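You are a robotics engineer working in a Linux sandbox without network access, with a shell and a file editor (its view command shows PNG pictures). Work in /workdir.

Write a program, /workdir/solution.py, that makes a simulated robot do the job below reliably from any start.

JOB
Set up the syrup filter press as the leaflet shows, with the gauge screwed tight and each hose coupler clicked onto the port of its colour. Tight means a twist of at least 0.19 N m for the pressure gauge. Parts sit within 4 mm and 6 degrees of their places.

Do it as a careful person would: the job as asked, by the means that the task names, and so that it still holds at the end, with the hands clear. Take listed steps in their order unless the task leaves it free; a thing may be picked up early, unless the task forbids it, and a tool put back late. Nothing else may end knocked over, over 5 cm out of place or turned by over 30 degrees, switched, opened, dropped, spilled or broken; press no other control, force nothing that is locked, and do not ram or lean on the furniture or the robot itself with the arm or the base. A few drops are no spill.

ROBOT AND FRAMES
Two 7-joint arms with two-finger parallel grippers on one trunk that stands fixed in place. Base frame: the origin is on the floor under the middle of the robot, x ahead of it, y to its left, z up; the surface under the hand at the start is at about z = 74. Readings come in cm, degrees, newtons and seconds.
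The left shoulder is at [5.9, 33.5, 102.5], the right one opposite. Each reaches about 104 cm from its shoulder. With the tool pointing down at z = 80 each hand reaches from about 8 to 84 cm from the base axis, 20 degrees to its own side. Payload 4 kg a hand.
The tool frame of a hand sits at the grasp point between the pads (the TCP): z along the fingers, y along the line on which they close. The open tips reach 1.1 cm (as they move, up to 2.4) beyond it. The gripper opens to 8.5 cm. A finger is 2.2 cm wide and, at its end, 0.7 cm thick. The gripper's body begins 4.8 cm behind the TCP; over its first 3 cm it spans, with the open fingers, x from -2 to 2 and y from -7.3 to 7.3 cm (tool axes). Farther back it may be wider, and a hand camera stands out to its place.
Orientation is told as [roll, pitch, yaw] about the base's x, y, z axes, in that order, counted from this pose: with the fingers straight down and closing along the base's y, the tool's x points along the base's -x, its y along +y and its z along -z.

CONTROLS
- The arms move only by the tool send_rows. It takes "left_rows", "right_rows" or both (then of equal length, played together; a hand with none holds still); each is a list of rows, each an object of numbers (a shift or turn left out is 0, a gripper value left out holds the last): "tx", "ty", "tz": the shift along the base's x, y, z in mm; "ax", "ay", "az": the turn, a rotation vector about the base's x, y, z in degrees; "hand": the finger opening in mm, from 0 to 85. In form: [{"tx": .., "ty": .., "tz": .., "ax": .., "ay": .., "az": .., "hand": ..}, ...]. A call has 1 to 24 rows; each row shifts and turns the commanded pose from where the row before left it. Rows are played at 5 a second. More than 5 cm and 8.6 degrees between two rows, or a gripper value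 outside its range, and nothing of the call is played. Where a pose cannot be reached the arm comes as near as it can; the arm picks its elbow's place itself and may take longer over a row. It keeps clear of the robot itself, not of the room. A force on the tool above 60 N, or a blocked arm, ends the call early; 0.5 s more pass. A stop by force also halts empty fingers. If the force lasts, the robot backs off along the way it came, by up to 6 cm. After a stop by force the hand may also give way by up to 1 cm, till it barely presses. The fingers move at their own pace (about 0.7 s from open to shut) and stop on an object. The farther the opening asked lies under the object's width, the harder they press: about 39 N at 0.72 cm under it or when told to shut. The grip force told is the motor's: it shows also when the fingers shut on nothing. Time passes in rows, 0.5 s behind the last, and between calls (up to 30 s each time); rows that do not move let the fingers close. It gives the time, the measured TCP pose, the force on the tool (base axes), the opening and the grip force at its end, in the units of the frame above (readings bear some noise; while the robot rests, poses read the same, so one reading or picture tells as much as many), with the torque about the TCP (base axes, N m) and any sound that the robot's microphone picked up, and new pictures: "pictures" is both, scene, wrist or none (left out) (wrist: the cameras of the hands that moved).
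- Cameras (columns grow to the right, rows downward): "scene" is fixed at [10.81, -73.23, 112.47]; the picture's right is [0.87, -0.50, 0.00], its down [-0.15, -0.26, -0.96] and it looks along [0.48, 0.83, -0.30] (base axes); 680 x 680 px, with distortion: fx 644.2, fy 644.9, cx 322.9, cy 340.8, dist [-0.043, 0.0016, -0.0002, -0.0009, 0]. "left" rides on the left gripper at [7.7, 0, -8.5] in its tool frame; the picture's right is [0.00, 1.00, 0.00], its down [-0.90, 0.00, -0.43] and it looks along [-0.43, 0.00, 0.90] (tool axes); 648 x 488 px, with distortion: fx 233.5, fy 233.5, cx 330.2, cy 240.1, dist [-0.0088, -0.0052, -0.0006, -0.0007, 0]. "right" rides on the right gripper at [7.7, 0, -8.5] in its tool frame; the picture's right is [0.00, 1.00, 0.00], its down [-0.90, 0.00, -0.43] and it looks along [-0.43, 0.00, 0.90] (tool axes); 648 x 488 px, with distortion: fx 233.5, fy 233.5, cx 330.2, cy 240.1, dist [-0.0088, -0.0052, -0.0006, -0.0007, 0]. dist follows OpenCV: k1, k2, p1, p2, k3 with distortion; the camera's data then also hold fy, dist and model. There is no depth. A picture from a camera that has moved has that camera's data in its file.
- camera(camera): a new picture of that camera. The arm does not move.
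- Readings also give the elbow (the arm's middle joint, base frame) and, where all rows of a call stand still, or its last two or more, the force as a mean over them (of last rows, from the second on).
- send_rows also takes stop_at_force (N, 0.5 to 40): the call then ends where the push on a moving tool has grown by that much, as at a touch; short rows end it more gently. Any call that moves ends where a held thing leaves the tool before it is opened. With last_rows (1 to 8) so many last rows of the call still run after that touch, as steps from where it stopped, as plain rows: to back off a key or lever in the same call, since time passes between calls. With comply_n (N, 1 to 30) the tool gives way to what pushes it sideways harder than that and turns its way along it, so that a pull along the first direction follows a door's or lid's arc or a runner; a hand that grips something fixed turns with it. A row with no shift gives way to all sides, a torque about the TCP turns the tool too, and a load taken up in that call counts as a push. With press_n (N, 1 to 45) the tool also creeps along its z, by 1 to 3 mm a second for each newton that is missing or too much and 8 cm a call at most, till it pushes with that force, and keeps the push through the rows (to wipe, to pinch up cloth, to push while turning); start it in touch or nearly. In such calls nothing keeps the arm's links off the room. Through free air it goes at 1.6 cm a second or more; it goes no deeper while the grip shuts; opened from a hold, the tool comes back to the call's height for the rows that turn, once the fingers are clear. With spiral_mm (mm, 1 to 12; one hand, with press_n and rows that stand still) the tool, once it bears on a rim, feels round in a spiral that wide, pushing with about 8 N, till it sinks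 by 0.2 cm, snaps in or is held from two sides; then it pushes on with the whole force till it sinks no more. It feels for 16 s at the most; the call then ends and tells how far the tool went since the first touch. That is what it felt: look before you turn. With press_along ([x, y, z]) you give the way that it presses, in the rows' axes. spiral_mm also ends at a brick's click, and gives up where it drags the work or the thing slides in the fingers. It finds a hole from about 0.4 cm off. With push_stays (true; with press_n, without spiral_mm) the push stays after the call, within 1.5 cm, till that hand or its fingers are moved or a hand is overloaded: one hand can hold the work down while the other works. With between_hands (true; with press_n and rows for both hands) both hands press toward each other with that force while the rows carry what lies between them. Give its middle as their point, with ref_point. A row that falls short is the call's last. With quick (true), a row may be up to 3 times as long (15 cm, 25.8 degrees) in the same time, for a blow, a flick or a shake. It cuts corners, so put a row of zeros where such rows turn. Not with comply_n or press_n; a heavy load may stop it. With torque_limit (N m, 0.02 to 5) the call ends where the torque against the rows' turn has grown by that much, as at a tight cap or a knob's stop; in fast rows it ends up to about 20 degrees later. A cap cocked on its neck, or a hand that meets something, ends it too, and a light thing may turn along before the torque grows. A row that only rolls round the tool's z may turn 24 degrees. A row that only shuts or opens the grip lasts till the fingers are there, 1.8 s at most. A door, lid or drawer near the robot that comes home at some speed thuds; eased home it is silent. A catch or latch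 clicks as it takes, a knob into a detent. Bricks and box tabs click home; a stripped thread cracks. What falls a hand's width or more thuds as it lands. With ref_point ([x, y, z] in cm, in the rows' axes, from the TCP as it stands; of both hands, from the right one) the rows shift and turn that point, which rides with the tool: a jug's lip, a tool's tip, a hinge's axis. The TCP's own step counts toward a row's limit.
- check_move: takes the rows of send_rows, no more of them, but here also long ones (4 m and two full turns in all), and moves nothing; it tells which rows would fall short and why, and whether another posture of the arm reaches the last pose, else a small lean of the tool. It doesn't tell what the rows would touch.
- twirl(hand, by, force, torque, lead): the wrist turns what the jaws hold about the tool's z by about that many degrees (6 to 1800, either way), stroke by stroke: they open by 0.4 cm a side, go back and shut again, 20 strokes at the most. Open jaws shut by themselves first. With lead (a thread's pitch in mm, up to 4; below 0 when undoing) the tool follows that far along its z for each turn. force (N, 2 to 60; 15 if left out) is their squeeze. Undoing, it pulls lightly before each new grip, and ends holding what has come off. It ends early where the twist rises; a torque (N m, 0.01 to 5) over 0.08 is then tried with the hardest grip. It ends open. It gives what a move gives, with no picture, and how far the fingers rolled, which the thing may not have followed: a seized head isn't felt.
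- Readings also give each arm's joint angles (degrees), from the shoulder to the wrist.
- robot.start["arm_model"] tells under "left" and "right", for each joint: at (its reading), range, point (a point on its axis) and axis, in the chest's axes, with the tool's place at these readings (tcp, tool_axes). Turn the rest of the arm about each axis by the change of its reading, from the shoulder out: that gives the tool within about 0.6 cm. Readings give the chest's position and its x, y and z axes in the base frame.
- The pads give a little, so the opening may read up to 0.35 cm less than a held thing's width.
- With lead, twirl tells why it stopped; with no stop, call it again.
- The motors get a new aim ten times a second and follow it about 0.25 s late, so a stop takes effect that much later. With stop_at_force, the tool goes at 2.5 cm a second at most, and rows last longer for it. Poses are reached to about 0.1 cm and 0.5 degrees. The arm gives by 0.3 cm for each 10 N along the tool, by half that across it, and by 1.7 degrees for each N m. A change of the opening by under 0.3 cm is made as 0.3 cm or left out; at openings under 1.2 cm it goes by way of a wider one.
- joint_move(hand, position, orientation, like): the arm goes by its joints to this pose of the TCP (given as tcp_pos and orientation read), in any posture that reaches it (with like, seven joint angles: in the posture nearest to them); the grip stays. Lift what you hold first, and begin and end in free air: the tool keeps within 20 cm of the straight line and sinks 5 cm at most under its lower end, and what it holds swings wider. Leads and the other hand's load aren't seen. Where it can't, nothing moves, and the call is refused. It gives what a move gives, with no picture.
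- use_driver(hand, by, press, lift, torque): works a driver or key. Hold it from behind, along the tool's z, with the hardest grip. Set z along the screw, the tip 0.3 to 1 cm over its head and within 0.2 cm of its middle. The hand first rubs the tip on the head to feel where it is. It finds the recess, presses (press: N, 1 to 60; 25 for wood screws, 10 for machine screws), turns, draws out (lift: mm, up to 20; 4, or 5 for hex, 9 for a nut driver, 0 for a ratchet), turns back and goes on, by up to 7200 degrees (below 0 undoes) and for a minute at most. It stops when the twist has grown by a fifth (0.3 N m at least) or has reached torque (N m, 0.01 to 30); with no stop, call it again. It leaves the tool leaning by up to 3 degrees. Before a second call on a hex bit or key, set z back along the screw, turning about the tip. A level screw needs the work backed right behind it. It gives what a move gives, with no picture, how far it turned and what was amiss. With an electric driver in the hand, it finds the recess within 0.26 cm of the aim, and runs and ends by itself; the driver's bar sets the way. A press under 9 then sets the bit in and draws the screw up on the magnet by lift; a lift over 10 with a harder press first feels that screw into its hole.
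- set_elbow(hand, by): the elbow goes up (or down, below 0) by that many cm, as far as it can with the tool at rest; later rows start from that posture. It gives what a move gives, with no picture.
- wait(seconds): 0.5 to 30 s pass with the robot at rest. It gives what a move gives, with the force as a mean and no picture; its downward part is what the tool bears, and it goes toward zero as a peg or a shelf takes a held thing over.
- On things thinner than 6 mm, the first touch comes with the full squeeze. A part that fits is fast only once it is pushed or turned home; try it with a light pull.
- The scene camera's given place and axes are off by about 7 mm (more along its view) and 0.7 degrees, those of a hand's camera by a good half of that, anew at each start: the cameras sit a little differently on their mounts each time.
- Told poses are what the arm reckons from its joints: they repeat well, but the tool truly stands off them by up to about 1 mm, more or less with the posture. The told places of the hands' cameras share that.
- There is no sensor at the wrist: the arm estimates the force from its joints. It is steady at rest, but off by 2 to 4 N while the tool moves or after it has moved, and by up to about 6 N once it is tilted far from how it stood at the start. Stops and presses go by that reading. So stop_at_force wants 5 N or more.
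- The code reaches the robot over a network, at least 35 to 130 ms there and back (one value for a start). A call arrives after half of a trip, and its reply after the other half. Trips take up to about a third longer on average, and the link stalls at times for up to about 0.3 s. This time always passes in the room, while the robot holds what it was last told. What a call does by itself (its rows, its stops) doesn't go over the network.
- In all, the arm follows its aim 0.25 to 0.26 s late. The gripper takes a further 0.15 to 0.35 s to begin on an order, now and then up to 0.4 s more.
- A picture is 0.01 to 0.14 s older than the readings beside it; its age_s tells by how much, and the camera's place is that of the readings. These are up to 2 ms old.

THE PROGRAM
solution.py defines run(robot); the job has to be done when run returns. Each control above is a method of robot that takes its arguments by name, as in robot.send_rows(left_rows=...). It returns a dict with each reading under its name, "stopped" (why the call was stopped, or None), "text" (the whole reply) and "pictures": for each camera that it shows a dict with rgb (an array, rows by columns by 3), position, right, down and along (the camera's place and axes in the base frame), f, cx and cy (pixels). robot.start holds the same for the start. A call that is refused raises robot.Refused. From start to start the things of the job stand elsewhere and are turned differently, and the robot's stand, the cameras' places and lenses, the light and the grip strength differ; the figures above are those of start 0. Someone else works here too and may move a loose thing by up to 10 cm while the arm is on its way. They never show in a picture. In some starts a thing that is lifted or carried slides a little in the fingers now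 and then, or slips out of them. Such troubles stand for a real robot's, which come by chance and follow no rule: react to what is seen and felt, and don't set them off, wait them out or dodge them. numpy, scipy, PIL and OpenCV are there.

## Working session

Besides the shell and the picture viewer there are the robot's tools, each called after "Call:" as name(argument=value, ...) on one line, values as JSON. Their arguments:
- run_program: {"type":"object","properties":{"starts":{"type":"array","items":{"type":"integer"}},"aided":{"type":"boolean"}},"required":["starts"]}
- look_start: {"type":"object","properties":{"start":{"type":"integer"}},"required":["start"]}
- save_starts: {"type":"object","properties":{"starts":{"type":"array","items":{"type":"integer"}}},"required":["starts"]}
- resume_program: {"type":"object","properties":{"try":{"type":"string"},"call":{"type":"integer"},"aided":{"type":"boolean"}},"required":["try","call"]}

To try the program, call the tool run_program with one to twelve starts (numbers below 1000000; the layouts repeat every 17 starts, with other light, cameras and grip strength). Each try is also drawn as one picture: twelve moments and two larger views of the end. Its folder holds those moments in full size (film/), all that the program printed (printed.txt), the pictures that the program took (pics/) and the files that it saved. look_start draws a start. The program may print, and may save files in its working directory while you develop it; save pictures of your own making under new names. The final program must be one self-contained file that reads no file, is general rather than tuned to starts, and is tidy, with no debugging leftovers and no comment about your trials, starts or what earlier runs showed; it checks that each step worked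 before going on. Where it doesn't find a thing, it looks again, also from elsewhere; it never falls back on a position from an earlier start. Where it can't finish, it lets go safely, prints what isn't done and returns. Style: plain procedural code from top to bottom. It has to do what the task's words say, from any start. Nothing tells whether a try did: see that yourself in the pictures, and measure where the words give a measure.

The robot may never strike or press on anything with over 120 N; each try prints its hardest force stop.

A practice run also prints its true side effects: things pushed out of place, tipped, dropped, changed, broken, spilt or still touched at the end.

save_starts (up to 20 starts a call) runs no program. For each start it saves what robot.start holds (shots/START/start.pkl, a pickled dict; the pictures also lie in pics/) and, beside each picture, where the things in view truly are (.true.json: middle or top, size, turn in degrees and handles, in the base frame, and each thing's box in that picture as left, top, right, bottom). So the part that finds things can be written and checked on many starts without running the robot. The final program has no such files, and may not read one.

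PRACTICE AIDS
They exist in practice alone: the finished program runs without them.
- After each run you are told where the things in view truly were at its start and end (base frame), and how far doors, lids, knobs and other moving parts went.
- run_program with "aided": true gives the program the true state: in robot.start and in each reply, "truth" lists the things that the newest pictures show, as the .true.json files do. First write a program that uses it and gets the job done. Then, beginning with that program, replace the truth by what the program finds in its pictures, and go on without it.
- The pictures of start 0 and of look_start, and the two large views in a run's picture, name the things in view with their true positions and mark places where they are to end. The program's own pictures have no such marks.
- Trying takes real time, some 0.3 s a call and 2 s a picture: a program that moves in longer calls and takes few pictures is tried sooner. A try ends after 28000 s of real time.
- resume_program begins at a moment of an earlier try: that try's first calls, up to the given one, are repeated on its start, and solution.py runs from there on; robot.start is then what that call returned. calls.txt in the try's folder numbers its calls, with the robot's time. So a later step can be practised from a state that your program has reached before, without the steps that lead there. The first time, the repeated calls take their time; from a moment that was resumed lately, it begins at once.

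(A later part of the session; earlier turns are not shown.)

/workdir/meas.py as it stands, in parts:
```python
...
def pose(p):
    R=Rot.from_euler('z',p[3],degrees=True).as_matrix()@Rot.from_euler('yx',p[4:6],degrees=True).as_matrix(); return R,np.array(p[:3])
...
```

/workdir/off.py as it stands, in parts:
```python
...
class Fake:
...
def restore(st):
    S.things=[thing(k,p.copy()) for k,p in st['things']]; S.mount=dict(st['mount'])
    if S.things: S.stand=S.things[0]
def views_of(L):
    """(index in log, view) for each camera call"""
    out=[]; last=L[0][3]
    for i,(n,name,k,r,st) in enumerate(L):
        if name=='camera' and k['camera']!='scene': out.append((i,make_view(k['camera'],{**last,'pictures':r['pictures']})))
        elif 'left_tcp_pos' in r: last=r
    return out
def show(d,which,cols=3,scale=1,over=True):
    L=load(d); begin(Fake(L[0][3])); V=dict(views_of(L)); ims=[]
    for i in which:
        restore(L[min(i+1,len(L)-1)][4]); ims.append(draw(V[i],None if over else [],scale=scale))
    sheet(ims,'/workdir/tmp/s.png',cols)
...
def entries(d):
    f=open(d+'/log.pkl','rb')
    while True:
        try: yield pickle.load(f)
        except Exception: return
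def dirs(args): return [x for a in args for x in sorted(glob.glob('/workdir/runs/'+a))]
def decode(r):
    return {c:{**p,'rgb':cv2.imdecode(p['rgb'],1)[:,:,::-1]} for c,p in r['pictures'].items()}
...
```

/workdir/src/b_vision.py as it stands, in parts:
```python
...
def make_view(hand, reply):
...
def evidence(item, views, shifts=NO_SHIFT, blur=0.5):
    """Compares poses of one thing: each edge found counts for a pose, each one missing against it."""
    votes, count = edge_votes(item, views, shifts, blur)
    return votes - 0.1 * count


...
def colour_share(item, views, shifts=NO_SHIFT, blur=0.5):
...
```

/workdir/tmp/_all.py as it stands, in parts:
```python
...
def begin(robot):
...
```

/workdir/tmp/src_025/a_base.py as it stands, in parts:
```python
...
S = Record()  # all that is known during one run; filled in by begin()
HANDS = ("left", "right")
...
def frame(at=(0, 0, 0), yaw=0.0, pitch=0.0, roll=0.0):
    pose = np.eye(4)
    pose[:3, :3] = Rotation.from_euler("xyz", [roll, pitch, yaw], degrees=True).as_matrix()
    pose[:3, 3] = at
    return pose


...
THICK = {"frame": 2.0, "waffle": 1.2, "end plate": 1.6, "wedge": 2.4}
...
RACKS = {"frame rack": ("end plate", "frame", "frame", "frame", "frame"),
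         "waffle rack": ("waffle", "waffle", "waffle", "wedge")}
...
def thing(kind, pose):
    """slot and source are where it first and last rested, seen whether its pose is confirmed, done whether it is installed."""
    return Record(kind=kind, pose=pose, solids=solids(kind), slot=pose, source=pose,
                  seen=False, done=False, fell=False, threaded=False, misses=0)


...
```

```bash
cd /workdir && cat src/b_vision.py src/b_wsearch.py
```

```text
# ---------------------------------------------------------------- seeing

def make_view(hand, reply):
    picture = reply["pictures"][hand]
    lens = np.array([[picture["f"], 0, picture["cx"]],
                     [0, picture.get("fy", picture["f"]), picture["cy"]], [0, 0, 1]], float)
    rgb = np.asarray(picture["rgb"], np.float32)
    grid = cv2.initUndistortRectifyMap(lens, np.array(picture.get("dist", np.zeros(5)), float),
                                       None, lens, rgb.shape[1::-1], cv2.CV_32FC1)
    rgb = cv2.remap(rgb, *grid, cv2.INTER_CUBIC, borderMode=cv2.BORDER_REPLICATE)
    pose = frame(picture["position"])
    axes = np.column_stack([picture[axis] for axis in ("right", "down", "along")])
    pose[:3, :3] = Rotation.from_matrix(axes).as_matrix()
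    opening = reply[hand + "_grip_width"]
    gripper = np.vstack([finger_solids(opening), link_solids(opening), palm_solids()[:2]])
    gripper[:, 3:6] += 0.15
    return Record(hand=hand, told=pose, lens=lens, maps={},
                  rgb=np.clip(cv2.GaussianBlur(rgb, (0, 0), 0.6), 0, 255),
                  gripper=Record(pose=tool_pose(hand, reply), solids=gripper))


def camera_pose(view):
    return view.told @ S.mount[view.hand]


def projection(view):
    return view.lens @ inv(camera_pose(view))[:3]


def ramp(value, low, high):
    return np.clip((value - low) / (high - low), 0, 1)


def colour_map(view, colour, slack=0):
    """How much each pixel, or one within the slack, looks like a colour."""
    if (colour, slack) not in view.maps:
        hue, vivid, light = cv2.split(cv2.cvtColor(view.rgb / 255, cv2.COLOR_RGB2HSV))
        tint = vivid * light / (light + 0.35)
        if colour == "white":
            match = ramp(vivid, 0.36, 0.22) * ramp(light, 0.35, 0.55)
        elif colour == "dark":
            match = ramp(tint, 0.26, 0.18) * ramp(light, 0.85, 0.6) * (1 - colour_map(view, "blue"))
        elif colour == "steel":
            match = ramp(tint, 0.25, 0.13)
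        else:
            middle, width, least = {"red": (0, 15, 0.3), "green": (125, 50, 0.14), "blue": (215, 25, 0.2),
                                    "yellow": (50, 12, 0.5), "brass": (48, 13, 0.45)}[colour]
            match = (ramp(abs(wrap(hue - middle)), width + 3, width - 3)
                     * ramp(vivid, least * 0.7, least * 1.2) * ramp(light, 0.06, 0.14))
        view.maps[colour, slack] = cv2.dilate(match, np.ones((2 * slack + 1,) * 2, np.uint8))
    return view.maps[colour, slack]


def edge_map(view, blur):
    """The edge direction at each pixel, as a complex number of twice its angle."""
    if blur not in view.maps:
        across, down = (cv2.Sobel(view.rgb, -1, *order, scale=1 / 8) for order in ((1, 0), (0, 1)))
        xx, yy, xy = (cv2.GaussianBlur(term.sum(2), (0, 0), 0.6)
                      for term in (across * across, down * down, across * down))
        power = xx + yy
        power = np.maximum(power, 0.5 * cv2.dilate(power, np.ones((3, 3), np.uint8))) + 60
        real, imaginary = (cv2.GaussianBlur(term / power, (0, 0), blur) for term in (xx - yy, 2 * xy))
        view.maps[blur] = real + 1j * imaginary
    return view.maps[blur]


@lru_cache(None)
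def box_edges(kind, step):
    """Points and directions along the edges of a shape's boxes."""
    whole, axes, edges = gather([thing(kind, np.eye(4))]), np.eye(3), [np.zeros((0, 6))]
    for middle, half, (is_round, drawn) in (np.split(row, [3, 6]) for row in solids(kind)):
        for axis, one, two in product(range(3), (-1, 1), (-1, 1)) if drawn and not is_round else ():
            first, second = one * axes[axis - 1], two * axes[axis - 2]
            along = np.linspace(-1, 1, int(2 * half[axis] / step) + 3)[1:-1, None]
            line = middle + half * (first + second + along * axes[axis])
            filled = [distance(whole, line + 0.03 * nudge) < 0
                      for nudge in (first - second, second - first, first + second)]
            line = line[~(filled[0] | filled[1]) | filled[2]]
            edges.append(np.c_[line, np.tile(axes[axis], (len(line), 1))])
    return np.vstack(edges)


def drum_edges(solid, eye, step):
    """Points and directions along the rims of a drum, and along its flanks as an eye sees them."""
    middle, half, edges = solid[:3], solid[3:6], []
    angles = np.linspace(0, 2 * np.pi, max(12, int(8 * half[0] / step)), endpoint=False)
    out, eye = np.c_[np.cos(angles), np.sin(angles), 0 * angles], eye - middle
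    for end in (-1, 1):
        shown = (solid[7] == SHARP) | ((out @ eye > half[0]) != (end * eye[2] > half[2]))
        edges.append(np.c_[middle + half * (out + end * UP), -out[:, 1], out[:, 0], 0 * angles][shown])
    along = np.linspace(-1, 1, int(3 * half[2] / step) + 3)[1:-1, None]
    for side in (-1, 1) if norm(eye[:2]) > half[0] and half[2] > 0.25 else ():
        angle = np.radians(heading(eye)) + side * np.arccos(half[0] / norm(eye[:2]))
        flank = middle + half * ([np.cos(angle), np.sin(angle), 0] + along * UP)
        edges.append(np.c_[flank, np.tile(UP, (len(flank), 1))])
    return np.vstack(edges)


def outline(item, eye, step):
    """Edge points and directions of a thing, in the base frame."""
    eye = apply(inv(item.pose), eye)
    edges = np.vstack([box_edges(item.kind, step), *[drum_edges(row, eye, step) for row in item.solids if row[6] * row[7]]])
    return apply(item.pose, edges[:, :3]), edges[:, 3:] @ item.pose[:3, :3].T


def pixels(matrix, points):
    rays = points @ matrix[:, :3].T + matrix[:, 3]
    return rays[:, :2] / np.maximum(rays[:, 2:], 0.01)


def in_sight(view, points, world):
    at = pixels(projection(view), points)
    seen = ((at > 6) & (at < np.array(view.rgb.shape[1::-1]) - 7)).all(1)
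    seen[seen] = ~hidden(world, camera_pose(view)[:3, 3], points[seen])
    return seen


def seen_edges(view, item, world, step):
    """The visible edge points of a thing, their pixels and their normals in the picture."""
    points, directions = outline(item, camera_pose(view)[:3, 3], step)
    seen = in_sight(view, points, world)
    points, matrix = points[seen], projection(view)
    at = pixels(matrix, points)
    along = unit(pixels(matrix, points + 0.01 * directions[seen]) - at)
    return points, at, along[:, ::-1] * [-1, 1]


def sample_step(item):
    return 0.25 if item.kind in (*FITTINGS, "pad rim") else 0.4 if item.kind in THICK else 0.7


def look_up(image, matrix, points, shifts):
    """Values of an image under points, for each shift of them."""
    rays = (points @ matrix[:, :3].T + matrix[:, 3]).T.astype(np.float32)
    rays = rays[:, None, :] + (matrix[:, :3] @ shifts.T).astype(np.float32)[:, :, None]
    column, row = (rays[:2] / np.maximum(rays[2], 0.1) + 0.5).astype(np.int32)
    return image[row.clip(0, image.shape[0] - 1), column.clip(0, image.shape[1] - 1)]


def agreement(found, normals):
    return (found @ (normals[:, 0] - 1j * normals[:, 1]) ** 2).real


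NO_SHIFT = np.zeros((1, 3))


def edge_votes(item, views, shifts=NO_SHIFT, blur=0.5):
    """How many points of a thing's outline lie on like edges, for each shift, and how many are in sight."""
    votes, count = np.zeros(len(shifts)), 0
    for view in views:
        world = gather(others(item) + [item, view.gripper])
        points, _, normals = seen_edges(view, item, world, sample_step(item) * (2 if blur > 1 else 1))
        votes += agreement(look_up(edge_map(view, blur), projection(view), points, shifts), normals)
        count += len(points)
    return votes, count


def evidence(item, views, shifts=NO_SHIFT, blur=0.5):
    """Compares poses of one thing: each edge found counts for a pose, each one missing against it."""
    votes, count = edge_votes(item, views, shifts, blur)
    return votes - 0.1 * count


def edge_share(item, views, shifts=NO_SHIFT, blur=0.5):
    votes, count = edge_votes(item, views, shifts, blur)
    return np.maximum(votes, 0) / (count + 8)


def colour_share(item, views, shifts=NO_SHIFT, blur=0.5):
    share = np.ones(len(shifts))
    worlds = [gather(others(item) + [item, view.gripper]) for view in views]
    for colour, spots in marks(item.kind).items():
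        spots, total, count = apply(item.pose, spots), 0.25, 0.5
        for view, world in zip(views, worlds):
            seen = spots[in_sight(view, spots, world)]
            total += look_up(colour_map(view, colour, int(blur)), projection(view), seen, shifts).sum(1)
            count += len(seen)
        share *= ramp(total / count, 0, 0.7) ** (1 / len(marks(item.kind)))
    return share


def spill(item, views, shifts=NO_SHIFT):
    """The share of a coupler's near surroundings that show its colour; none where its pose is right."""
    if item.kind not in COUPLERS:
        return np.zeros(len(shifts))
    halo = apply(item.pose, skin([drum(0, 0, 1.45, (-0.3, 2.7)), drum(0, 0, 0.8, (2.7, 3.1))], 0.6))
    total, count = 0, 1
    for view in views:
        eye = camera_pose(view)[:3, 3]
        body = gather([Record(pose=item.pose, solids=item.solids[:2] + [0, 0, 0, 0.15, 0.15, 0.15, 0, 0])])
        beside = halo[~hidden(body, eye, 2 * halo - eye)]
        total += look_up(colour_map(view, COLOUR[item.kind]), projection(view), beside, shifts).sum(1)
        count += len(beside)
    return total / count


def brass_share(item, views):
    """The share of a coupler's barb that shows brass; it tells the two ends apart."""
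    if item.kind not in COUPLERS:
        return 1.0
    barb = apply(item.pose, [point for z in (3.4, 3.9, 4.4) for point in ring(0, 0, z, 0.35)])
    return np.mean([look_up(colour_map(view, "brass"), projection(view), barb, NO_SHIFT) for view in views])


def likeness(item, views, shifts=NO_SHIFT, blur=0.5):
    """How strongly the edges and colours in the views speak for a thing's pose, for each shift."""
    return (np.maximum(evidence(item, views, shifts, blur), 0) * colour_share(item, views, shifts, blur)
            * (1 - spill(item, views, shifts)) ** 4)


def likeness_if_free(item, views, shifts=NO_SHIFT, blur=0.5):
    """The likeness, or none where the thing would lie inside of another one."""
    core = apply(item.pose, item.solids[:, :3]) + shifts[:, None]
    room = distance(gather(others(item)), core.reshape(-1, 3), 2.0).reshape(len(shifts), -1)
    return likeness(item, views, shifts, blur) * (room > 0.4 * item.solids[:, 3:6].min(1)).all(1)


def best_pose(item, views, poses, shifts, blur, measure=likeness):
    """Puts a thing at the best of some poses and shifts."""
    best = (-np.inf, item.pose)
    for item.pose in poses:
        score = measure(item, views, shifts, blur)
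        if score.max() > best[0]:
            best = (score.max(), shifted(item.pose, shifts[score.argmax()]))
    item.pose = best[1]


def level_shifts(reach, step):
    return np.array(list(product(span(reach, step), span(reach, step), [0.0])))


def find_edges(view, at, normals, reach):
    """How far along each normal the picture has an edge, and how clear it is."""
    if reach > 4:
        jumps = level_shifts(reach, 1)[:, :2]
        edges = edge_map(view, 1.0)
        column, row = (at + jumps[:, None]).round().astype(int).transpose(2, 0, 1)
        found = edges[row.clip(0, edges.shape[0] - 1), column.clip(0, edges.shape[1] - 1)]
        jump = jumps[agreement(found, normals).argmax()]
        offset, weight = find_edges(view, at + jump, normals, 3)
        return offset + normals @ jump, weight
    steps = span(reach + 1, 0.5)
    profile = 0
    for aside in (-1, 0, 1):
        line = (at + aside * normals[:, ::-1] * [-1, 1])[:, None] + steps[:, None] * normals[:, None]
        profile = profile + cv2.remap(view.rgb, line.astype(np.float32), None, cv2.INTER_CUBIC,
                                      borderMode=cv2.BORDER_REPLICATE) / 3
    slope = norm(profile[:, 2:] - profile[:, :-2], axis=2)
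    before, middle, after = slope[:, :-2], slope[:, 1:-1], slope[:, 2:]
    merit = (middle > before) * (middle >= after) * np.sqrt(middle) * np.exp(-(steps[2:-2] / reach) ** 2)
    best = np.arange(len(at)), merit.argmax(1)
    a, b, c = before[best], middle[best], after[best]
    offset = steps[2:-2][best[1]] + np.clip(0.25 * (a - c) / (a - 2 * b + c - 1e-6), -0.5, 0.5)
    return offset, ramp(b, 5, 30) * (merit[best] > 0)


def pad_rims(view):
    """The light rims of the open hand's pads; they show how its camera sits."""
    return [thing("pad rim", view.gripper.pose @ frame((0, 4.69 * side, 0))) for side in (-1, 1)]


def refine(items, views, spread, reaches=(4, 3, 2, 1.5), axes=None, calibrate=()):
    """Fits poses, and the mounts of some hands' cameras, to the edges in the views.

    spread tells how far the three shifts and three turns may be off, in the given
    frame or else along the base's axes about the thing's origin.
    """
    firmness = 1 / np.r_[np.tile(np.maximum(spread, 1e-4), len(items)), [0.5] * 6 * len(calibrate)] ** 2
    moved = np.zeros(len(firmness))
    for reach in reaches:
        blocks, errors, weights = [], [], []
        bases = [frame(item.pose[:3, 3]) if axes is None else axes for item in items]
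        for view in views:
            world = gather(others(*items) + items + [view.gripper])
            targets = [(item, world, [(n, bases[n], 1)]) for n, item in enumerate(items)]
            camera = []
            if view.hand in calibrate:
                targets += [(rim, gather([rim]), []) for rim in pad_rims(view) if reach < 10]
                camera = [(len(items) + calibrate.index(view.hand), camera_pose(view), -1)]
            for item, blockers, columns in targets:
                points, at, normals = seen_edges(view, item, blockers, sample_step(item))
                if len(points) == 0:
                    continue
                matrix = projection(view)
                depth = points @ matrix[2, :3] + matrix[2, 3]
                slope = (normals @ matrix[:2, :3] - np.outer((normals * at).sum(1), matrix[2, :3])) / depth[:, None]
                block = np.zeros((len(points), len(firmness)))
                for column, base, sign in columns + camera:
                    twist = np.radians(np.cross(points - base[:3, 3], slope))
                    block[:, 6 * column:6 * column + 6] = sign * np.c_[slope @ base[:3, :3], twist @ base[:3, :3]]
                error, weight = find_edges(view, at, normals, reach)
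                blocks.append(block)
                errors.append(error)
                weights.append(weight / 3)
        if not blocks:
            return
        block, error, weight = np.vstack(blocks), np.concatenate(errors), np.concatenate(weights)
        change = np.zeros(len(firmness))
        for _ in range(6):
            trust = weight / (1 + ((error - block @ change) / (0.3 * reach)) ** 2)
            change = np.linalg.solve(block.T @ (block * trust[:, None]) + np.diag(firmness),
                                     block.T @ (trust * error) - firmness * moved)
        moved += change
        change = change.reshape(-1, 2, 3)
        for item, base, (shift, turn) in zip(items, bases, change):
            item.pose = shifted(turned(item.pose, base[:3, :3] @ turn, base[:3, 3]), base[:3, :3] @ shift)
        for hand, (shift, turn) in zip(calibrate, change[len(items):]):
            S.mount[hand] = S.mount[hand] @ turned(frame(shift), turn, shift)


def colour_spots(views, colour, height, size, count):
    """Places at a height over the table where the views show a patch of a colour."""
    (x, y), (deep, wide) = (S.stand.pose[:2, 3], (32, 68)) if S.stand else ((58, 0), (42, 110))
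    xs, ys = x + span(deep, 0.5), y + span(wide, 0.5)
    grid = np.stack(np.meshgrid(xs, ys, [S.table + height], indexing="ij"), -1).reshape(-1, 3)
    total, looks = np.zeros(len(grid)), np.full(len(grid), 0.5)
    for view in views:
        seen = in_sight(view, grid, gather([view.gripper]))
        match = look_up(colour_map(view, colour, 1), projection(view), grid, np.zeros((1, 3)))[0] * seen
        taken = np.flatnonzero(match > 0.1)
        seen[taken] = in_sight(view, grid[taken], gather(S.things + [view.gripper]))
        total += match * seen
        looks += seen
    plan = (total / looks).reshape(len(xs), len(ys))
    plan = cv2.GaussianBlur(plan, (0, 0), 0.7 * size) - 0.7 * cv2.GaussianBlur(plan, (0, 0), 2 * size)
    peaks = np.flatnonzero((plan == cv2.dilate(plan, np.ones((7, 7), np.uint8))) & (plan > 0.02))
    return grid[peaks[np.argsort(-plan.ravel()[peaks])[:count]]]


def search(kind, views, seeds, resting, reach, yaws):
    """Yields a shape's best fit about each seed point; resting is its pose with the seed as origin."""
    step, blur, measure = (0.25, 1.0, likeness_if_free) if kind in FITTINGS else (0.5, 2.0, likeness)
    for seed in seeds:
        item = thing(kind, np.eye(4))
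        best_pose(item, views, [frame(seed, yaw) @ resting for yaw in yaws], level_shifts(reach, step), blur, measure)
        poses = [turned(item.pose, yaw * UP, seed) for yaw in span(6, 1.5)]
        best_pose(item, views, poses, level_shifts(0.8, 0.2), 1.0, measure)
        refine([item], views, (0.5, 0.5, 0, 0, 0, 5), (3, 2))
        item.likeness = measure(item, views)[0]
        item.score = edge_share(item, views)[0] * colour_share(item, views)[0]
        yield item


def detect(kind, views):
    """The likeliest place of a thing that rests on the table and is not yet known."""
    around = np.arange(0, 360, 6)
    if kind == "stand":
        reds, greens = (colour_spots(views, colour, PORT_SEAT, 3, 5) for colour in ("red", "green"))
        tries = [([red], frame((-PORT_X, PORT_Y, -PORT_SEAT)), 1.5, heading(green - red) - 90 + span(15, 3))
                 for red, green in product(reds, greens) if abs(norm(green - red) - 2 * PORT_Y) < 2.5]
    elif kind == "frame rack":
        tries = [(colour_spots(views, "blue", 10, 10, 2), frame((-2.5, 0, -10)), 6, around)]
    elif kind == "waffle rack":
        tries = [(colour_spots(views, "yellow", 10, 6, 3), frame((-7.5, 0, -10)), 5, around)]
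    elif kind == "leaflet":
        tries = [([S.stand.pose[:3, 3] + [15, 0, 0]], LEAFLET_ON_PLINTH, 12, span(21, 3))]
    elif kind == "gauge":
        tries = [(colour_spots(views, "white", DIAL, 4, 8), frame((0, 0, -DIAL)), 1.5, [0])]
    else:
        seeds = colour_spots(views, COLOUR[kind], 1.15, 2.5, 3)
        tries = [(seeds, frame((-1.3, 0, 0), pitch=90), 1.25, yaws) for yaws in np.split(np.arange(0, 360, 10), 3)]
        tries.append((seeds, frame((0, 0, -1.15)), 1.25, [0]))
    found = [item for one in tries for item in search(kind, views, *one)]
    return max(found, key=lambda item: item.likeness * item.score * (0.4 + brass_share(item, views)), default=None)


# ---------------------------------------------------------------- finding a part that has fallen

def outward(world, points):
    return unit(np.stack([distance(world, points + step) - distance(world, points - step)
                          for step in 0.01 * np.eye(3)], 1))


def creases(kind):
    """Short pieces of a part's edges, and of the lines on its drums that can become its silhouette.

    Each row has a point, the piece as a vector, the outward normal, how far the surface
    bends there, and whether it shows from the front too.
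    """
    lines = box_edges(kind, 1.2)
    normals = outward(gather([thing(kind, np.eye(4))]), lines[:, :3]) if len(lines) else []
    rows = [np.r_[line[:3], 1.1 * line[3:], normal, 1, True] for line, normal in zip(lines, normals)]
    for solid, angle in product(solids(kind)[solids(kind)[:, 6] > 0], range(0, 360, 20)):
        (out, around, _), middle, half = frame(yaw=angle)[:3, :3].T, solid[:3], solid[3:6]
        for end in (-1, 1):
            rows += [np.r_[middle + half * (out + end * UP), 0.35 * half * around, unit(out + end * UP), 1, solid[7] == SHARP],
                     np.r_[middle + half * (out + end * UP / 2), half * UP, out, 0.176, False]]
    return np.array(rows)


@lru_cache(None)
def patches(kind):
    """A part's surface as small patches by colour, and its edges; normals are as long as a patch is large."""
    whole, corners = gather([thing(kind, np.eye(4))]), skin(solids(kind), 30)
    low, high = corners.min(0) - 1, corners.max(0) + 1
    cloud = np.random.default_rng(0).uniform(low, high, (200000, 3))
    shell = cloud[abs(distance(whole, cloud) - 0.02) < 0.02]
    points = shell[:200]
    normals = outward(whole, points) * np.prod(high - low) * len(shell) / len(cloud) / 0.04 / len(points)
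    lower, upper, border = (("brass", "steel", 1.3) if kind == "gauge" else
                            (COLOUR[kind], "brass", 2.42 if kind in COUPLERS else np.inf))
    rim = skin(solids(kind), 30 if kind in THICK else 1.5)
    colours = np.where(points[:, 2] < border, lower, upper)
    return Record(faces={str(colour): (points[colours == colour], normals[colours == colour]) for colour in set(colours)},
                  edges=np.split(creases(kind), [3, 6, 9, 10], axis=1),
                  middle=points.mean(0), hull=np.vstack([(points - 0.5 * unit(normals))[:15], rim[ConvexHull(rim).vertices]]))


def prepare(view):
    """Notes for each pixel which known thing it should show, and how far off that is."""
    camera, (rows, columns) = camera_pose(view), view.rgb.shape[:2]
    grid = np.stack(np.meshgrid(np.arange(1, columns + 1, 3), np.arange(1, rows + 1, 3), [1]), -1)[:, :, 0]
    rays = apply(camera, grid.reshape(-1, 3) @ inv(view.lens).T)
    x, y, deep, wide = cv2.boundingRect(S.ground)
    table = Record(pose=np.eye(4), solids=np.array([box((x, x + deep), (y, y + wide), (0, S.table))]))
    depths = [first_hit(gather([item]), camera[:3, 3], rays) for item in (*S.things, view.gripper, table)]
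    depths = np.reshape([np.full(len(rays), 300.0), *depths], (-1, *grid.shape[:2]))
    view.label, view.depth = (image.repeat(3, 0).repeat(3, 1)[:rows, :columns]
                              for image in (depths.argmin(0), depths.min(0)))
    view.depth[[0, -1]] = view.depth[:, [0, -1]] = 0
    view.news = {}


def news_map(view, colour):
    """How much each pixel speaks for something of a colour in front of what it should show."""
    if colour not in view.news:
        match, labels = colour_map(view, colour), view.label.ravel()
        usual = np.clip(np.bincount(labels, match.ravel()) / (np.bincount(labels) + 1), 0.1, 0.8)[view.label]
        view.news[colour] = np.log((0.15 + 0.7 * match) / (match * usual + (1 - match) * (1 - usual)))
    return view.news[colour]


def sighted(view, poses, points):
    """The pixels of a part's points at each of its poses, and which of them no known thing hides."""
    matrices = (projection(view) @ poses).astype(np.float32)
    rays = matrices[:, :, :3] @ points.T.astype(np.float32) + matrices[:, :, 3:]
    depth = np.maximum(rays[:, 2], 1)
    column, row = rays[:, 0] / depth, rays[:, 1] / depth
    pixel = tuple((line + 0.5).clip(0, size - 1).astype(np.int32) for line, size in zip((row, column), view.depth.shape))
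    return column + 1j * row, pixel, depth < view.depth[pixel] + 0.3


def pose_scores(kind, poses, views, blur):
    """How well each pose of a part explains the colours and edges that the known things do not."""
    shape, scores = patches(kind), np.zeros(len(poses))
    for view in views:
        eye = (inv(poses) @ camera_pose(view)[:, 3])[:, :3]
        away = (projection(view) @ poses @ np.r_[shape.middle, 1])[:, 2].clip(0)

        def facing(points, normals):
            return (eye @ normals.T - (points * normals).sum(1)) / norm(eye - shape.middle, axis=1)[:, None]

        for colour, (points, normals) in shape.faces.items():
            _, pixel, seen = sighted(view, poses, points)
            scores += (news_map(view, colour)[pixel] * seen * np.maximum(facing(points, normals), 0)).sum(1)
        points, pieces, normals, bend, sharp = shape.edges
        at, pixel, seen = sighted(view, poses, points)
        along = sighted(view, poses, points + pieces)[0] - at + 1e-6
        front, flanks = facing(points, normals), abs(facing(points, bend * np.cross(unit(pieces), normals)))
        seen &= (front > -flanks) & ((front < flanks) | (sharp.T > 0))
        found = -(edge_map(view, blur)[pixel] * along.conj() / along).real
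        scores += 2 * ((found - 0.1) * seen * abs(along)).sum(1) * away / view.lens[0, 0]
    gap, leeway = room_for(surroundings(), poses, shape.hull), (1 + blur) * (0.2 if kind in THICK else 0.1)
    return scores - abs(scores) * (0.8 * ramp(-gap, leeway, 2 * leeway + 0.2) + 0.3 * ramp(gap, leeway, leeway + 1.5))


def likely_places(kind, views, count):
    """Places over the table where the views agree on an unexplained patch of a part's colour."""
    size, step = (2.5, 1.5) if kind in THICK else (1.0, 1.0)
    lines = span(32, step), span(72, step), np.arange(1, 20, step)
    grid = S.stand.pose[:3, 3] + np.stack(np.meshgrid(*lines, indexing="ij"), -1).reshape(-1, 3)
    votes = 0
    for view in views:
        _, pixel, seen = sighted(view, np.eye(4)[None], grid)
        votes += seen * np.max([news_map(view, colour)[pixel] for colour in patches(kind).faces
                                if colour != "brass" or kind == "gauge"], 0)
    votes = ndimage.gaussian_filter(np.maximum(votes, 0).reshape(*map(len, lines)) ** 2, size / step)
    before_robot = grid[:, 0] > S.shoulder["left"][0] + 11
    peaks = np.flatnonzero(((votes == ndimage.maximum_filter(votes, 5)) & (votes > 0)).ravel() & before_robot)
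    merit = votes.ravel()[peaks] / (1 + np.maximum(off_table(grid[peaks]) / 8, 0) ** 2)
    return grid[peaks[np.argsort(-merit)[:count]]]


def about(middle, steps):
    """Poses from rows of a shift and a turn, in radians, about a point."""
    poses = np.tile(np.eye(4), (len(steps), 1, 1))
    poses[:, :3, :3] = Rotation.from_rotvec(steps[:, 3:]).as_matrix()
    poses[:, :3, 3] = middle - poses[:, :3, :3] @ middle + steps[:, :3]
    return poses


def climb(kind, poses, views, count, length, blur, rounds):
    """Improves the best few of some poses by random steps that start about so long and grow shorter."""
    shape = patches(kind)
    poses = poses[np.argsort(-pose_scores(kind, poses, views, blur))[:count]]
    scale = np.repeat([1, 1 / norm(shape.hull - shape.middle, axis=1).mean()], 3)
    for size in np.geomspace(length, length / 3, rounds):
        steps = S.random.normal(size=(len(poses), 8, 6)) * scale * size
        steps = np.hstack([steps, -steps])
        trials = poses.repeat(16, 0) @ about(shape.middle, steps.reshape(-1, 6))
        best = np.argsort(-pose_scores(kind, trials, views, blur).reshape(-1, 16))[:, :4, None]
        poses = poses @ about(shape.middle, (0.55, 0.35, 0.2, 0.1) @ np.take_along_axis(steps, best, 1))
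    return poses[np.argsort(-pose_scores(kind, poses, views, blur))]


def locate(part, views, refuted=()):
    """The likeliest pose of a part that may lie anyhow and anywhere, but hardly at a refuted place."""
    kind, middle = part.kind, patches(part.kind).middle
    size = 1.0 if kind in THICK else 0.35
    for view in views:
        prepare(view)
    groups = [part.source[None], part.pose[None]]
    spins = about(middle, np.outer(np.radians(range(0, 360, 30)), (0, 0, 0, 1, 0, 0)))
    for place in likely_places(kind, views, 4 if kind in THICK else 6):
        steps = S.random.normal(size=(2000, 6)) * 2.5 * size
        steps[:, 3:] = Rotation.from_quat(S.random.normal(size=(len(steps), 4))).as_rotvec()
        steps[::4, 3:] *= 0.1
        poses = shifted(part.source, place - apply(part.source, middle)) @ about(middle, steps)
        poses = climb(kind, poses, views, int(100 * size), 2 * size, 3.0, 6)
        groups.append(climb(kind, np.vstack(poses[:12, None] @ spins), views, int(60 * size), 1.5 * size, 3.0, 8))
    fits = [thing(kind, pose) for poses in groups for pose in climb(kind, poses, views, 16, 0.7 * size, 1.5, 10)[:3]]
    supports = surroundings(*[t for t in S.things if t.kind == "leaflet"])
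    for fit in fits:
        refine([fit], views, (0.4, 0.4, 0.4, 4, 4, 4), (3, 2, 1.5), fit.pose @ frame(middle))
        afloat = room_for(supports, shifted(fit.pose, -0.8 * UP)[None], skin(fit.solids, 0.5))[0]
        apart = room_for(supports, fit.pose[None], fit.solids[:2, :3])[0] > 0
        shares = np.sort([pose_scores(kind, fit.pose[None], [view], 0.5)[0] for view in views])
        fit.place, fit.score = apply(fit.pose, middle), edge_share(fit, views)[0] * ramp(afloat, 1.0, -0.2) * apart
        fit.likeness = (shares[:-1].sum() + shares[-2]) / 4 ** sum(norm(fit.place - place) < 2.5 for place in refuted)
    S.fits = fits  # DEV
    return max(fits, key=lambda fit: fit.likeness * fit.score ** 2)
```

```bash
cd /workdir && grep -n "RACKS\|def slots\|def marks" src/a_base.py; sed -n '/^def marks/,/^def thing/p' src/a_base.py; sed -n '/^def slots/,/^$/p' src/a_base.py; cat > t_rack.py <<'E'
from off import *
for d in dirs(sys.argv[1:]):
    vs=[]
    for n,name,k,r,st in entries(d):
        if n==0: begin(Fake(r)); start=r
        if 'left_tcp_pos' in r: S.reply=r
        if len(st['things'])>8: break
        if name=='camera': vs.append(make_view(k['camera'],{**S.reply,'pictures':decode(r)}))
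    views=[make_view(h,{**start,'pictures':decode(start)}) for h in HANDS]+vs
    restore(st); S.things=[thing(t.kind.replace('holder','rack'),t.pose) for t in S.things if t.kind not in THICK]
    out=[]
    for rack in [t for t in S.things if t.kind in RACKS]:
        for vv in (views[:4],views):
            for _ in range(2):
                out.append('%4.0f/%.2f'%(evidence(rack,vv)[0],colour_share(rack,vv)[0])); rack.pose=rack.pose@frame(yaw=180)
            out.append('|')
    print(d[-11:],*out,flush=True)
E
./py t_rack.py '026_*' '025_*' '024_*'; ./py - <<'E'
from off import *
show('026_start79',[5,17],cols=2,over=False)
E
```

```text
97:RACKS = {"frame rack": ("end plate", "frame", "frame", "frame", "frame"),
126:def slots(rack):
127:    return [np.array([5.0 * i - 2.5 * (len(RACKS[rack]) - 1), 0, SLOT_FLOOR])
128:            for i in range(len(RACKS[rack]))]
132:    half = 2.5 * len(RACKS[rack]) + 0.4
134:            for slot, kind in zip(slots(rack), RACKS[rack]) for side in (-1, 1)]
166:    elif kind in RACKS:
168:        for slot, plate in zip(slots(kind), RACKS[kind]):
182:def marks(kind):
201:        for slot, plate in zip(slots(kind), RACKS[kind]) if kind in RACKS else ():
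def marks(kind):
    """Points on a thing's surface, by the colour they should show."""
    if kind in THICK:
        half = THICK[kind] / 2
        points = [(0, y, EAR_TOP) for y in (-6.5, -4.5, -2.5, 2.5, 4.5, 6.5)] + [(0, 0, TALL[kind])]
        points += [(x, y, z) for x in (-half, half)
                   for y, z in ((0, 10.5), (-6, 8.8), (6, 8.8), (-4.9, 6), (4.9, 6))]
        found = {COLOUR[kind]: points}
    elif kind in COUPLERS:
        found = {COLOUR[kind]: [p for z in (0.4, 1.2, 2.0) for p in ring(0, 0, z, 1.14)]}
    elif kind == "gauge":
        found = {"white": ring(0, 0, DIAL, 0.6) + ring(0, 0, DIAL, 1.4)}
    elif kind == "stand":
        found = {"red": ring(PORT_X, -PORT_Y, PORT_SEAT, 1.0),
                 "green": ring(PORT_X, PORT_Y, PORT_SEAT, 1.0)}
    elif kind == "leaflet":
        found = {"white": [(0, y, z) for y in (-20, -10, 0, 10, 20) for z in (1, 8, 15, 22, 29)]}
    else:
        found = {}
        for slot, plate in zip(slots(kind), RACKS[kind]) if kind in RACKS else ():
            found.setdefault(COLOUR[plate], []).extend(marks(plate)[COLOUR[plate]][:7] + slot)
    return {colour: np.array(points, float) for colour, points in found.items()}


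def tip_reach(opening):
    """How far the finger tips stand beyond the TCP."""
    return np.sqrt(5.7 ** 2 - (opening / 2 - 0.6) ** 2) - 3.3


def finger_solids(opening):
    gap, tip = opening / 2, tip_reach(opening)
    halves = [(1.1, (gap, gap + 0.72), (tip - 3.75, tip)), (0.8, (gap + 0.72, gap + 1.45), (tip - 4.4, tip - 0.6))]
    return np.array([box(x, side * np.array(y), z) for x, y, z in halves for side in (-1, 1)])


def link_solids(opening):
    """The bars that carry the fingers, each as a chain of small blocks."""
    gap, tip = opening / 2, tip_reach(opening)
    swing = np.arcsin((0.6 - gap) / 5.7) + 0.58
    knuckle = (3.06 + 3.17 * np.cos(swing), 3.17 * np.sin(swing) - 8.35)
    inner, outer = (gap + 0.75, tip - 4.45), (gap + 2.55, tip - 5.1)
    bars = [(1.85, inner, (1.32, -7.75), 7), (1.35, outer, knuckle, 7), (1.35, knuckle, (3.06, -8.35), 4),
            (0.8, inner, outer, 3)]
    return np.array([box(x, (side * y - 0.55, side * y + 0.55), (z - 0.55, z + 0.55))
                     for x, one, two, count in bars for y, z in np.linspace(one, two, count) for side in (-1, 1)])


def palm_solids():
    """The gripper's body with the camera and its bracket."""
    return np.array([box(2.0, 3.7, (-10, -7.6)), box(2.0, 2.0, (-7.6, -5.0)), drum(0, 0, 3.8, (-22, -10)),
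                     box((-5.4, -3), 1.75, (-12, -8.2)), box((3.5, 7.5), 4.7, (-16.4, -14)),
                     box((3.7, 7), 0.6, (-12.5, -10)), box((6.5, 9.8), 1.3, (-11.4, -8.2))])


def thing(kind, pose):
def slots(rack):
    return [np.array([5.0 * i - 2.5 * (len(RACKS[rack]) - 1), 0, SLOT_FLOOR])
            for i in range(len(RACKS[rack]))]

026_start58 1170/1.00  999/0.14 | 1570/1.00 1319/0.27 | 1129/1.00  707/0.12 | 1389/1.00  847/0.10 |
026_start68 1293/1.00 1092/0.28 | 1666/1.00 1385/0.33 | 1153/1.00  765/0.12 | 1409/1.00  903/0.10 |
026_start69 1094/1.00  925/0.20 | 1450/1.00 1195/0.29 |  981/1.00  545/0.12 | 1251/1.00  687/0.13 |
026_start75 1382/1.00 1158/0.28 | 1776/1.00 1469/0.26 | 1146/1.00  679/0.13 | 1429/1.00  836/0.11 |
026_start76 1137/1.00  927/0.13 | 1512/1.00 1213/0.20 |  892/1.00  482/0.13 | 1193/1.00  651/0.11 |
026_start77  957/1.00  811/0.38 | 1334/1.00 1088/0.35 | 1137/1.00  711/0.12 | 1398/1.00  861/0.10 |
026_start78 1106/1.00  918/0.15 | 1433/1.00 1155/0.13 | 1187/1.00  791/0.11 | 1469/1.00  941/0.10 |
026_start79  738/0.14  906/1.00 | 1016/0.26 1260/1.00 | 1030/1.00  647/0.11 | 1316/1.00  803/0.10 |
026_start80 1384/1.00 1179/0.29 | 1870/1.00 1586/0.34 | 1062/1.00  698/0.13 | 1400/1.00  880/0.11 |
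026_start81  955/1.00  824/0.13 | 1294/1.00 1090/0.17 | 1129/1.00  698/0.11 | 1408/1.00  851/0.10 |
026_start82 1179/1.00  951/0.13 | 1582/1.00 1258/0.11 | 1081/1.00  621/0.12 | 1378/1.00  776/0.10 |
026_start84  868/1.00  784/0.18 | 1384/1.00 1193/0.31 | 1254/1.00  718/0.12 | 1543/1.00  880/0.10 |
025_start63 1539/1.00 1336/0.27 | 2009/1.00 1727/0.33 |  979/1.00  609/0.12 | 1334/1.00  810/0.12 |
025_start64  913/1.00  797/0.15 | 1286/1.00 1078/0.28 | 1231/1.00  747/0.12 | 1516/1.00  909/0.10 |
025_start65 1306/1.00 1051/0.12 | 1716/1.00 1363/0.10 | 1107/1.00  539/0.12 | 1387/1.00  680/0.10 |
025_start66  991/1.00  823/0.18 | 1372/1.00 1140/0.27 |  891/1.00  548/0.12 | 1190/1.00  729/0.10 |
025_start67  855/1.00  748/0.16 | 1422/1.00 1199/0.26 | 1275/1.00  774/0.12 | 1611/1.00  953/0.11 |
025_start68 1303/1.00 1105/0.14 | 1680/1.00 1400/0.25 | 1149/1.00  763/0.12 | 1404/1.00  900/0.10 |
025_start69 1106/1.00  936/0.20 | 1462/1.00 1202/0.29 |  970/1.00  535/0.12 | 1245/1.00  674/0.11 |
025_start70 1050/1.00  875/0.13 | 1454/1.00 1200/0.22 | 1225/1.00  681/0.12 | 1512/1.00  835/0.11 |
025_start71  946/1.00  851/0.14 | 1276/1.00 1105/0.12 | 1160/1.00  710/0.12 | 1458/1.00  882/0.11 |
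025_start72 1323/1.00 1137/0.17 | 1711/1.00 1416/0.26 | 1141/1.00  631/0.13 | 1437/1.00  783/0.11 |
025_start73 1029/1.00  880/0.14 | 1408/1.00 1175/0.19 |  877/1.00  429/0.13 | 1174/1.00  596/0.11 |
025_start74 1301/1.00 1075/0.12 | 1678/1.00 1356/0.24 |  827/1.00  569/0.13 | 1140/1.00  750/0.11 |
024_start51 1033/1.00  908/0.18 | 1476/1.00 1250/0.30 | 1105/1.00  701/0.13 | 1364/1.00  840/0.11 |
024_start52  961/1.00  842/0.15 | 1322/1.00 1115/0.27 | 1115/1.00  709/0.12 | 1397/1.00  861/0.10 |
024_start53 1016/1.00  865/0.13 | 1423/1.00 1197/0.11 | 1115/1.00  646/0.12 | 1405/1.00  812/0.10 |
024_start54 1029/1.00  904/0.14 | 1399/1.00 1186/0.26 | 1006/1.00  527/0.12 | 1306/1.00  709/0.11 |
024_start55 1267/1.00 1079/0.35 | 1651/1.00 1358/0.37 | 1185/1.00  764/0.13 | 1513/1.00  908/0.11 |
024_start56 1195/1.00  987/0.12 | 1563/1.00 1259/0.24 |  980/1.00  583/0.13 | 1254/1.00  728/0.11 |
024_start57 1049/1.00  869/0.30 | 1437/1.00 1153/0.29 |  995/1.00  577/0.12 | 1266/1.00  734/0.10 |
024_start58 1176/1.00 1005/0.14 | 1555/1.00 1300/0.27 | 1120/1.00  701/0.12 | 1382/1.00  839/0.10 |
024_start59 1156/1.00  947/0.15 | 1638/1.00 1353/0.26 |  862/1.00  467/0.13 | 1179/1.00  650/0.11 |
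024_start60  992/1.00  864/0.16 | 1359/1.00 1132/0.27 | 1128/1.00  705/0.12 | 1399/1.00  862/0.10 |
024_start61 1193/1.00  987/0.13 | 1583/1.00 1272/0.11 | 1002/1.00  638/0.12 | 1285/1.00  793/0.10 |
024_start62  855/1.00  739/0.14 | 1270/1.00 1085/0.26 | 1093/1.00  724/0.11 | 1379/1.00  884/0.10 |
```

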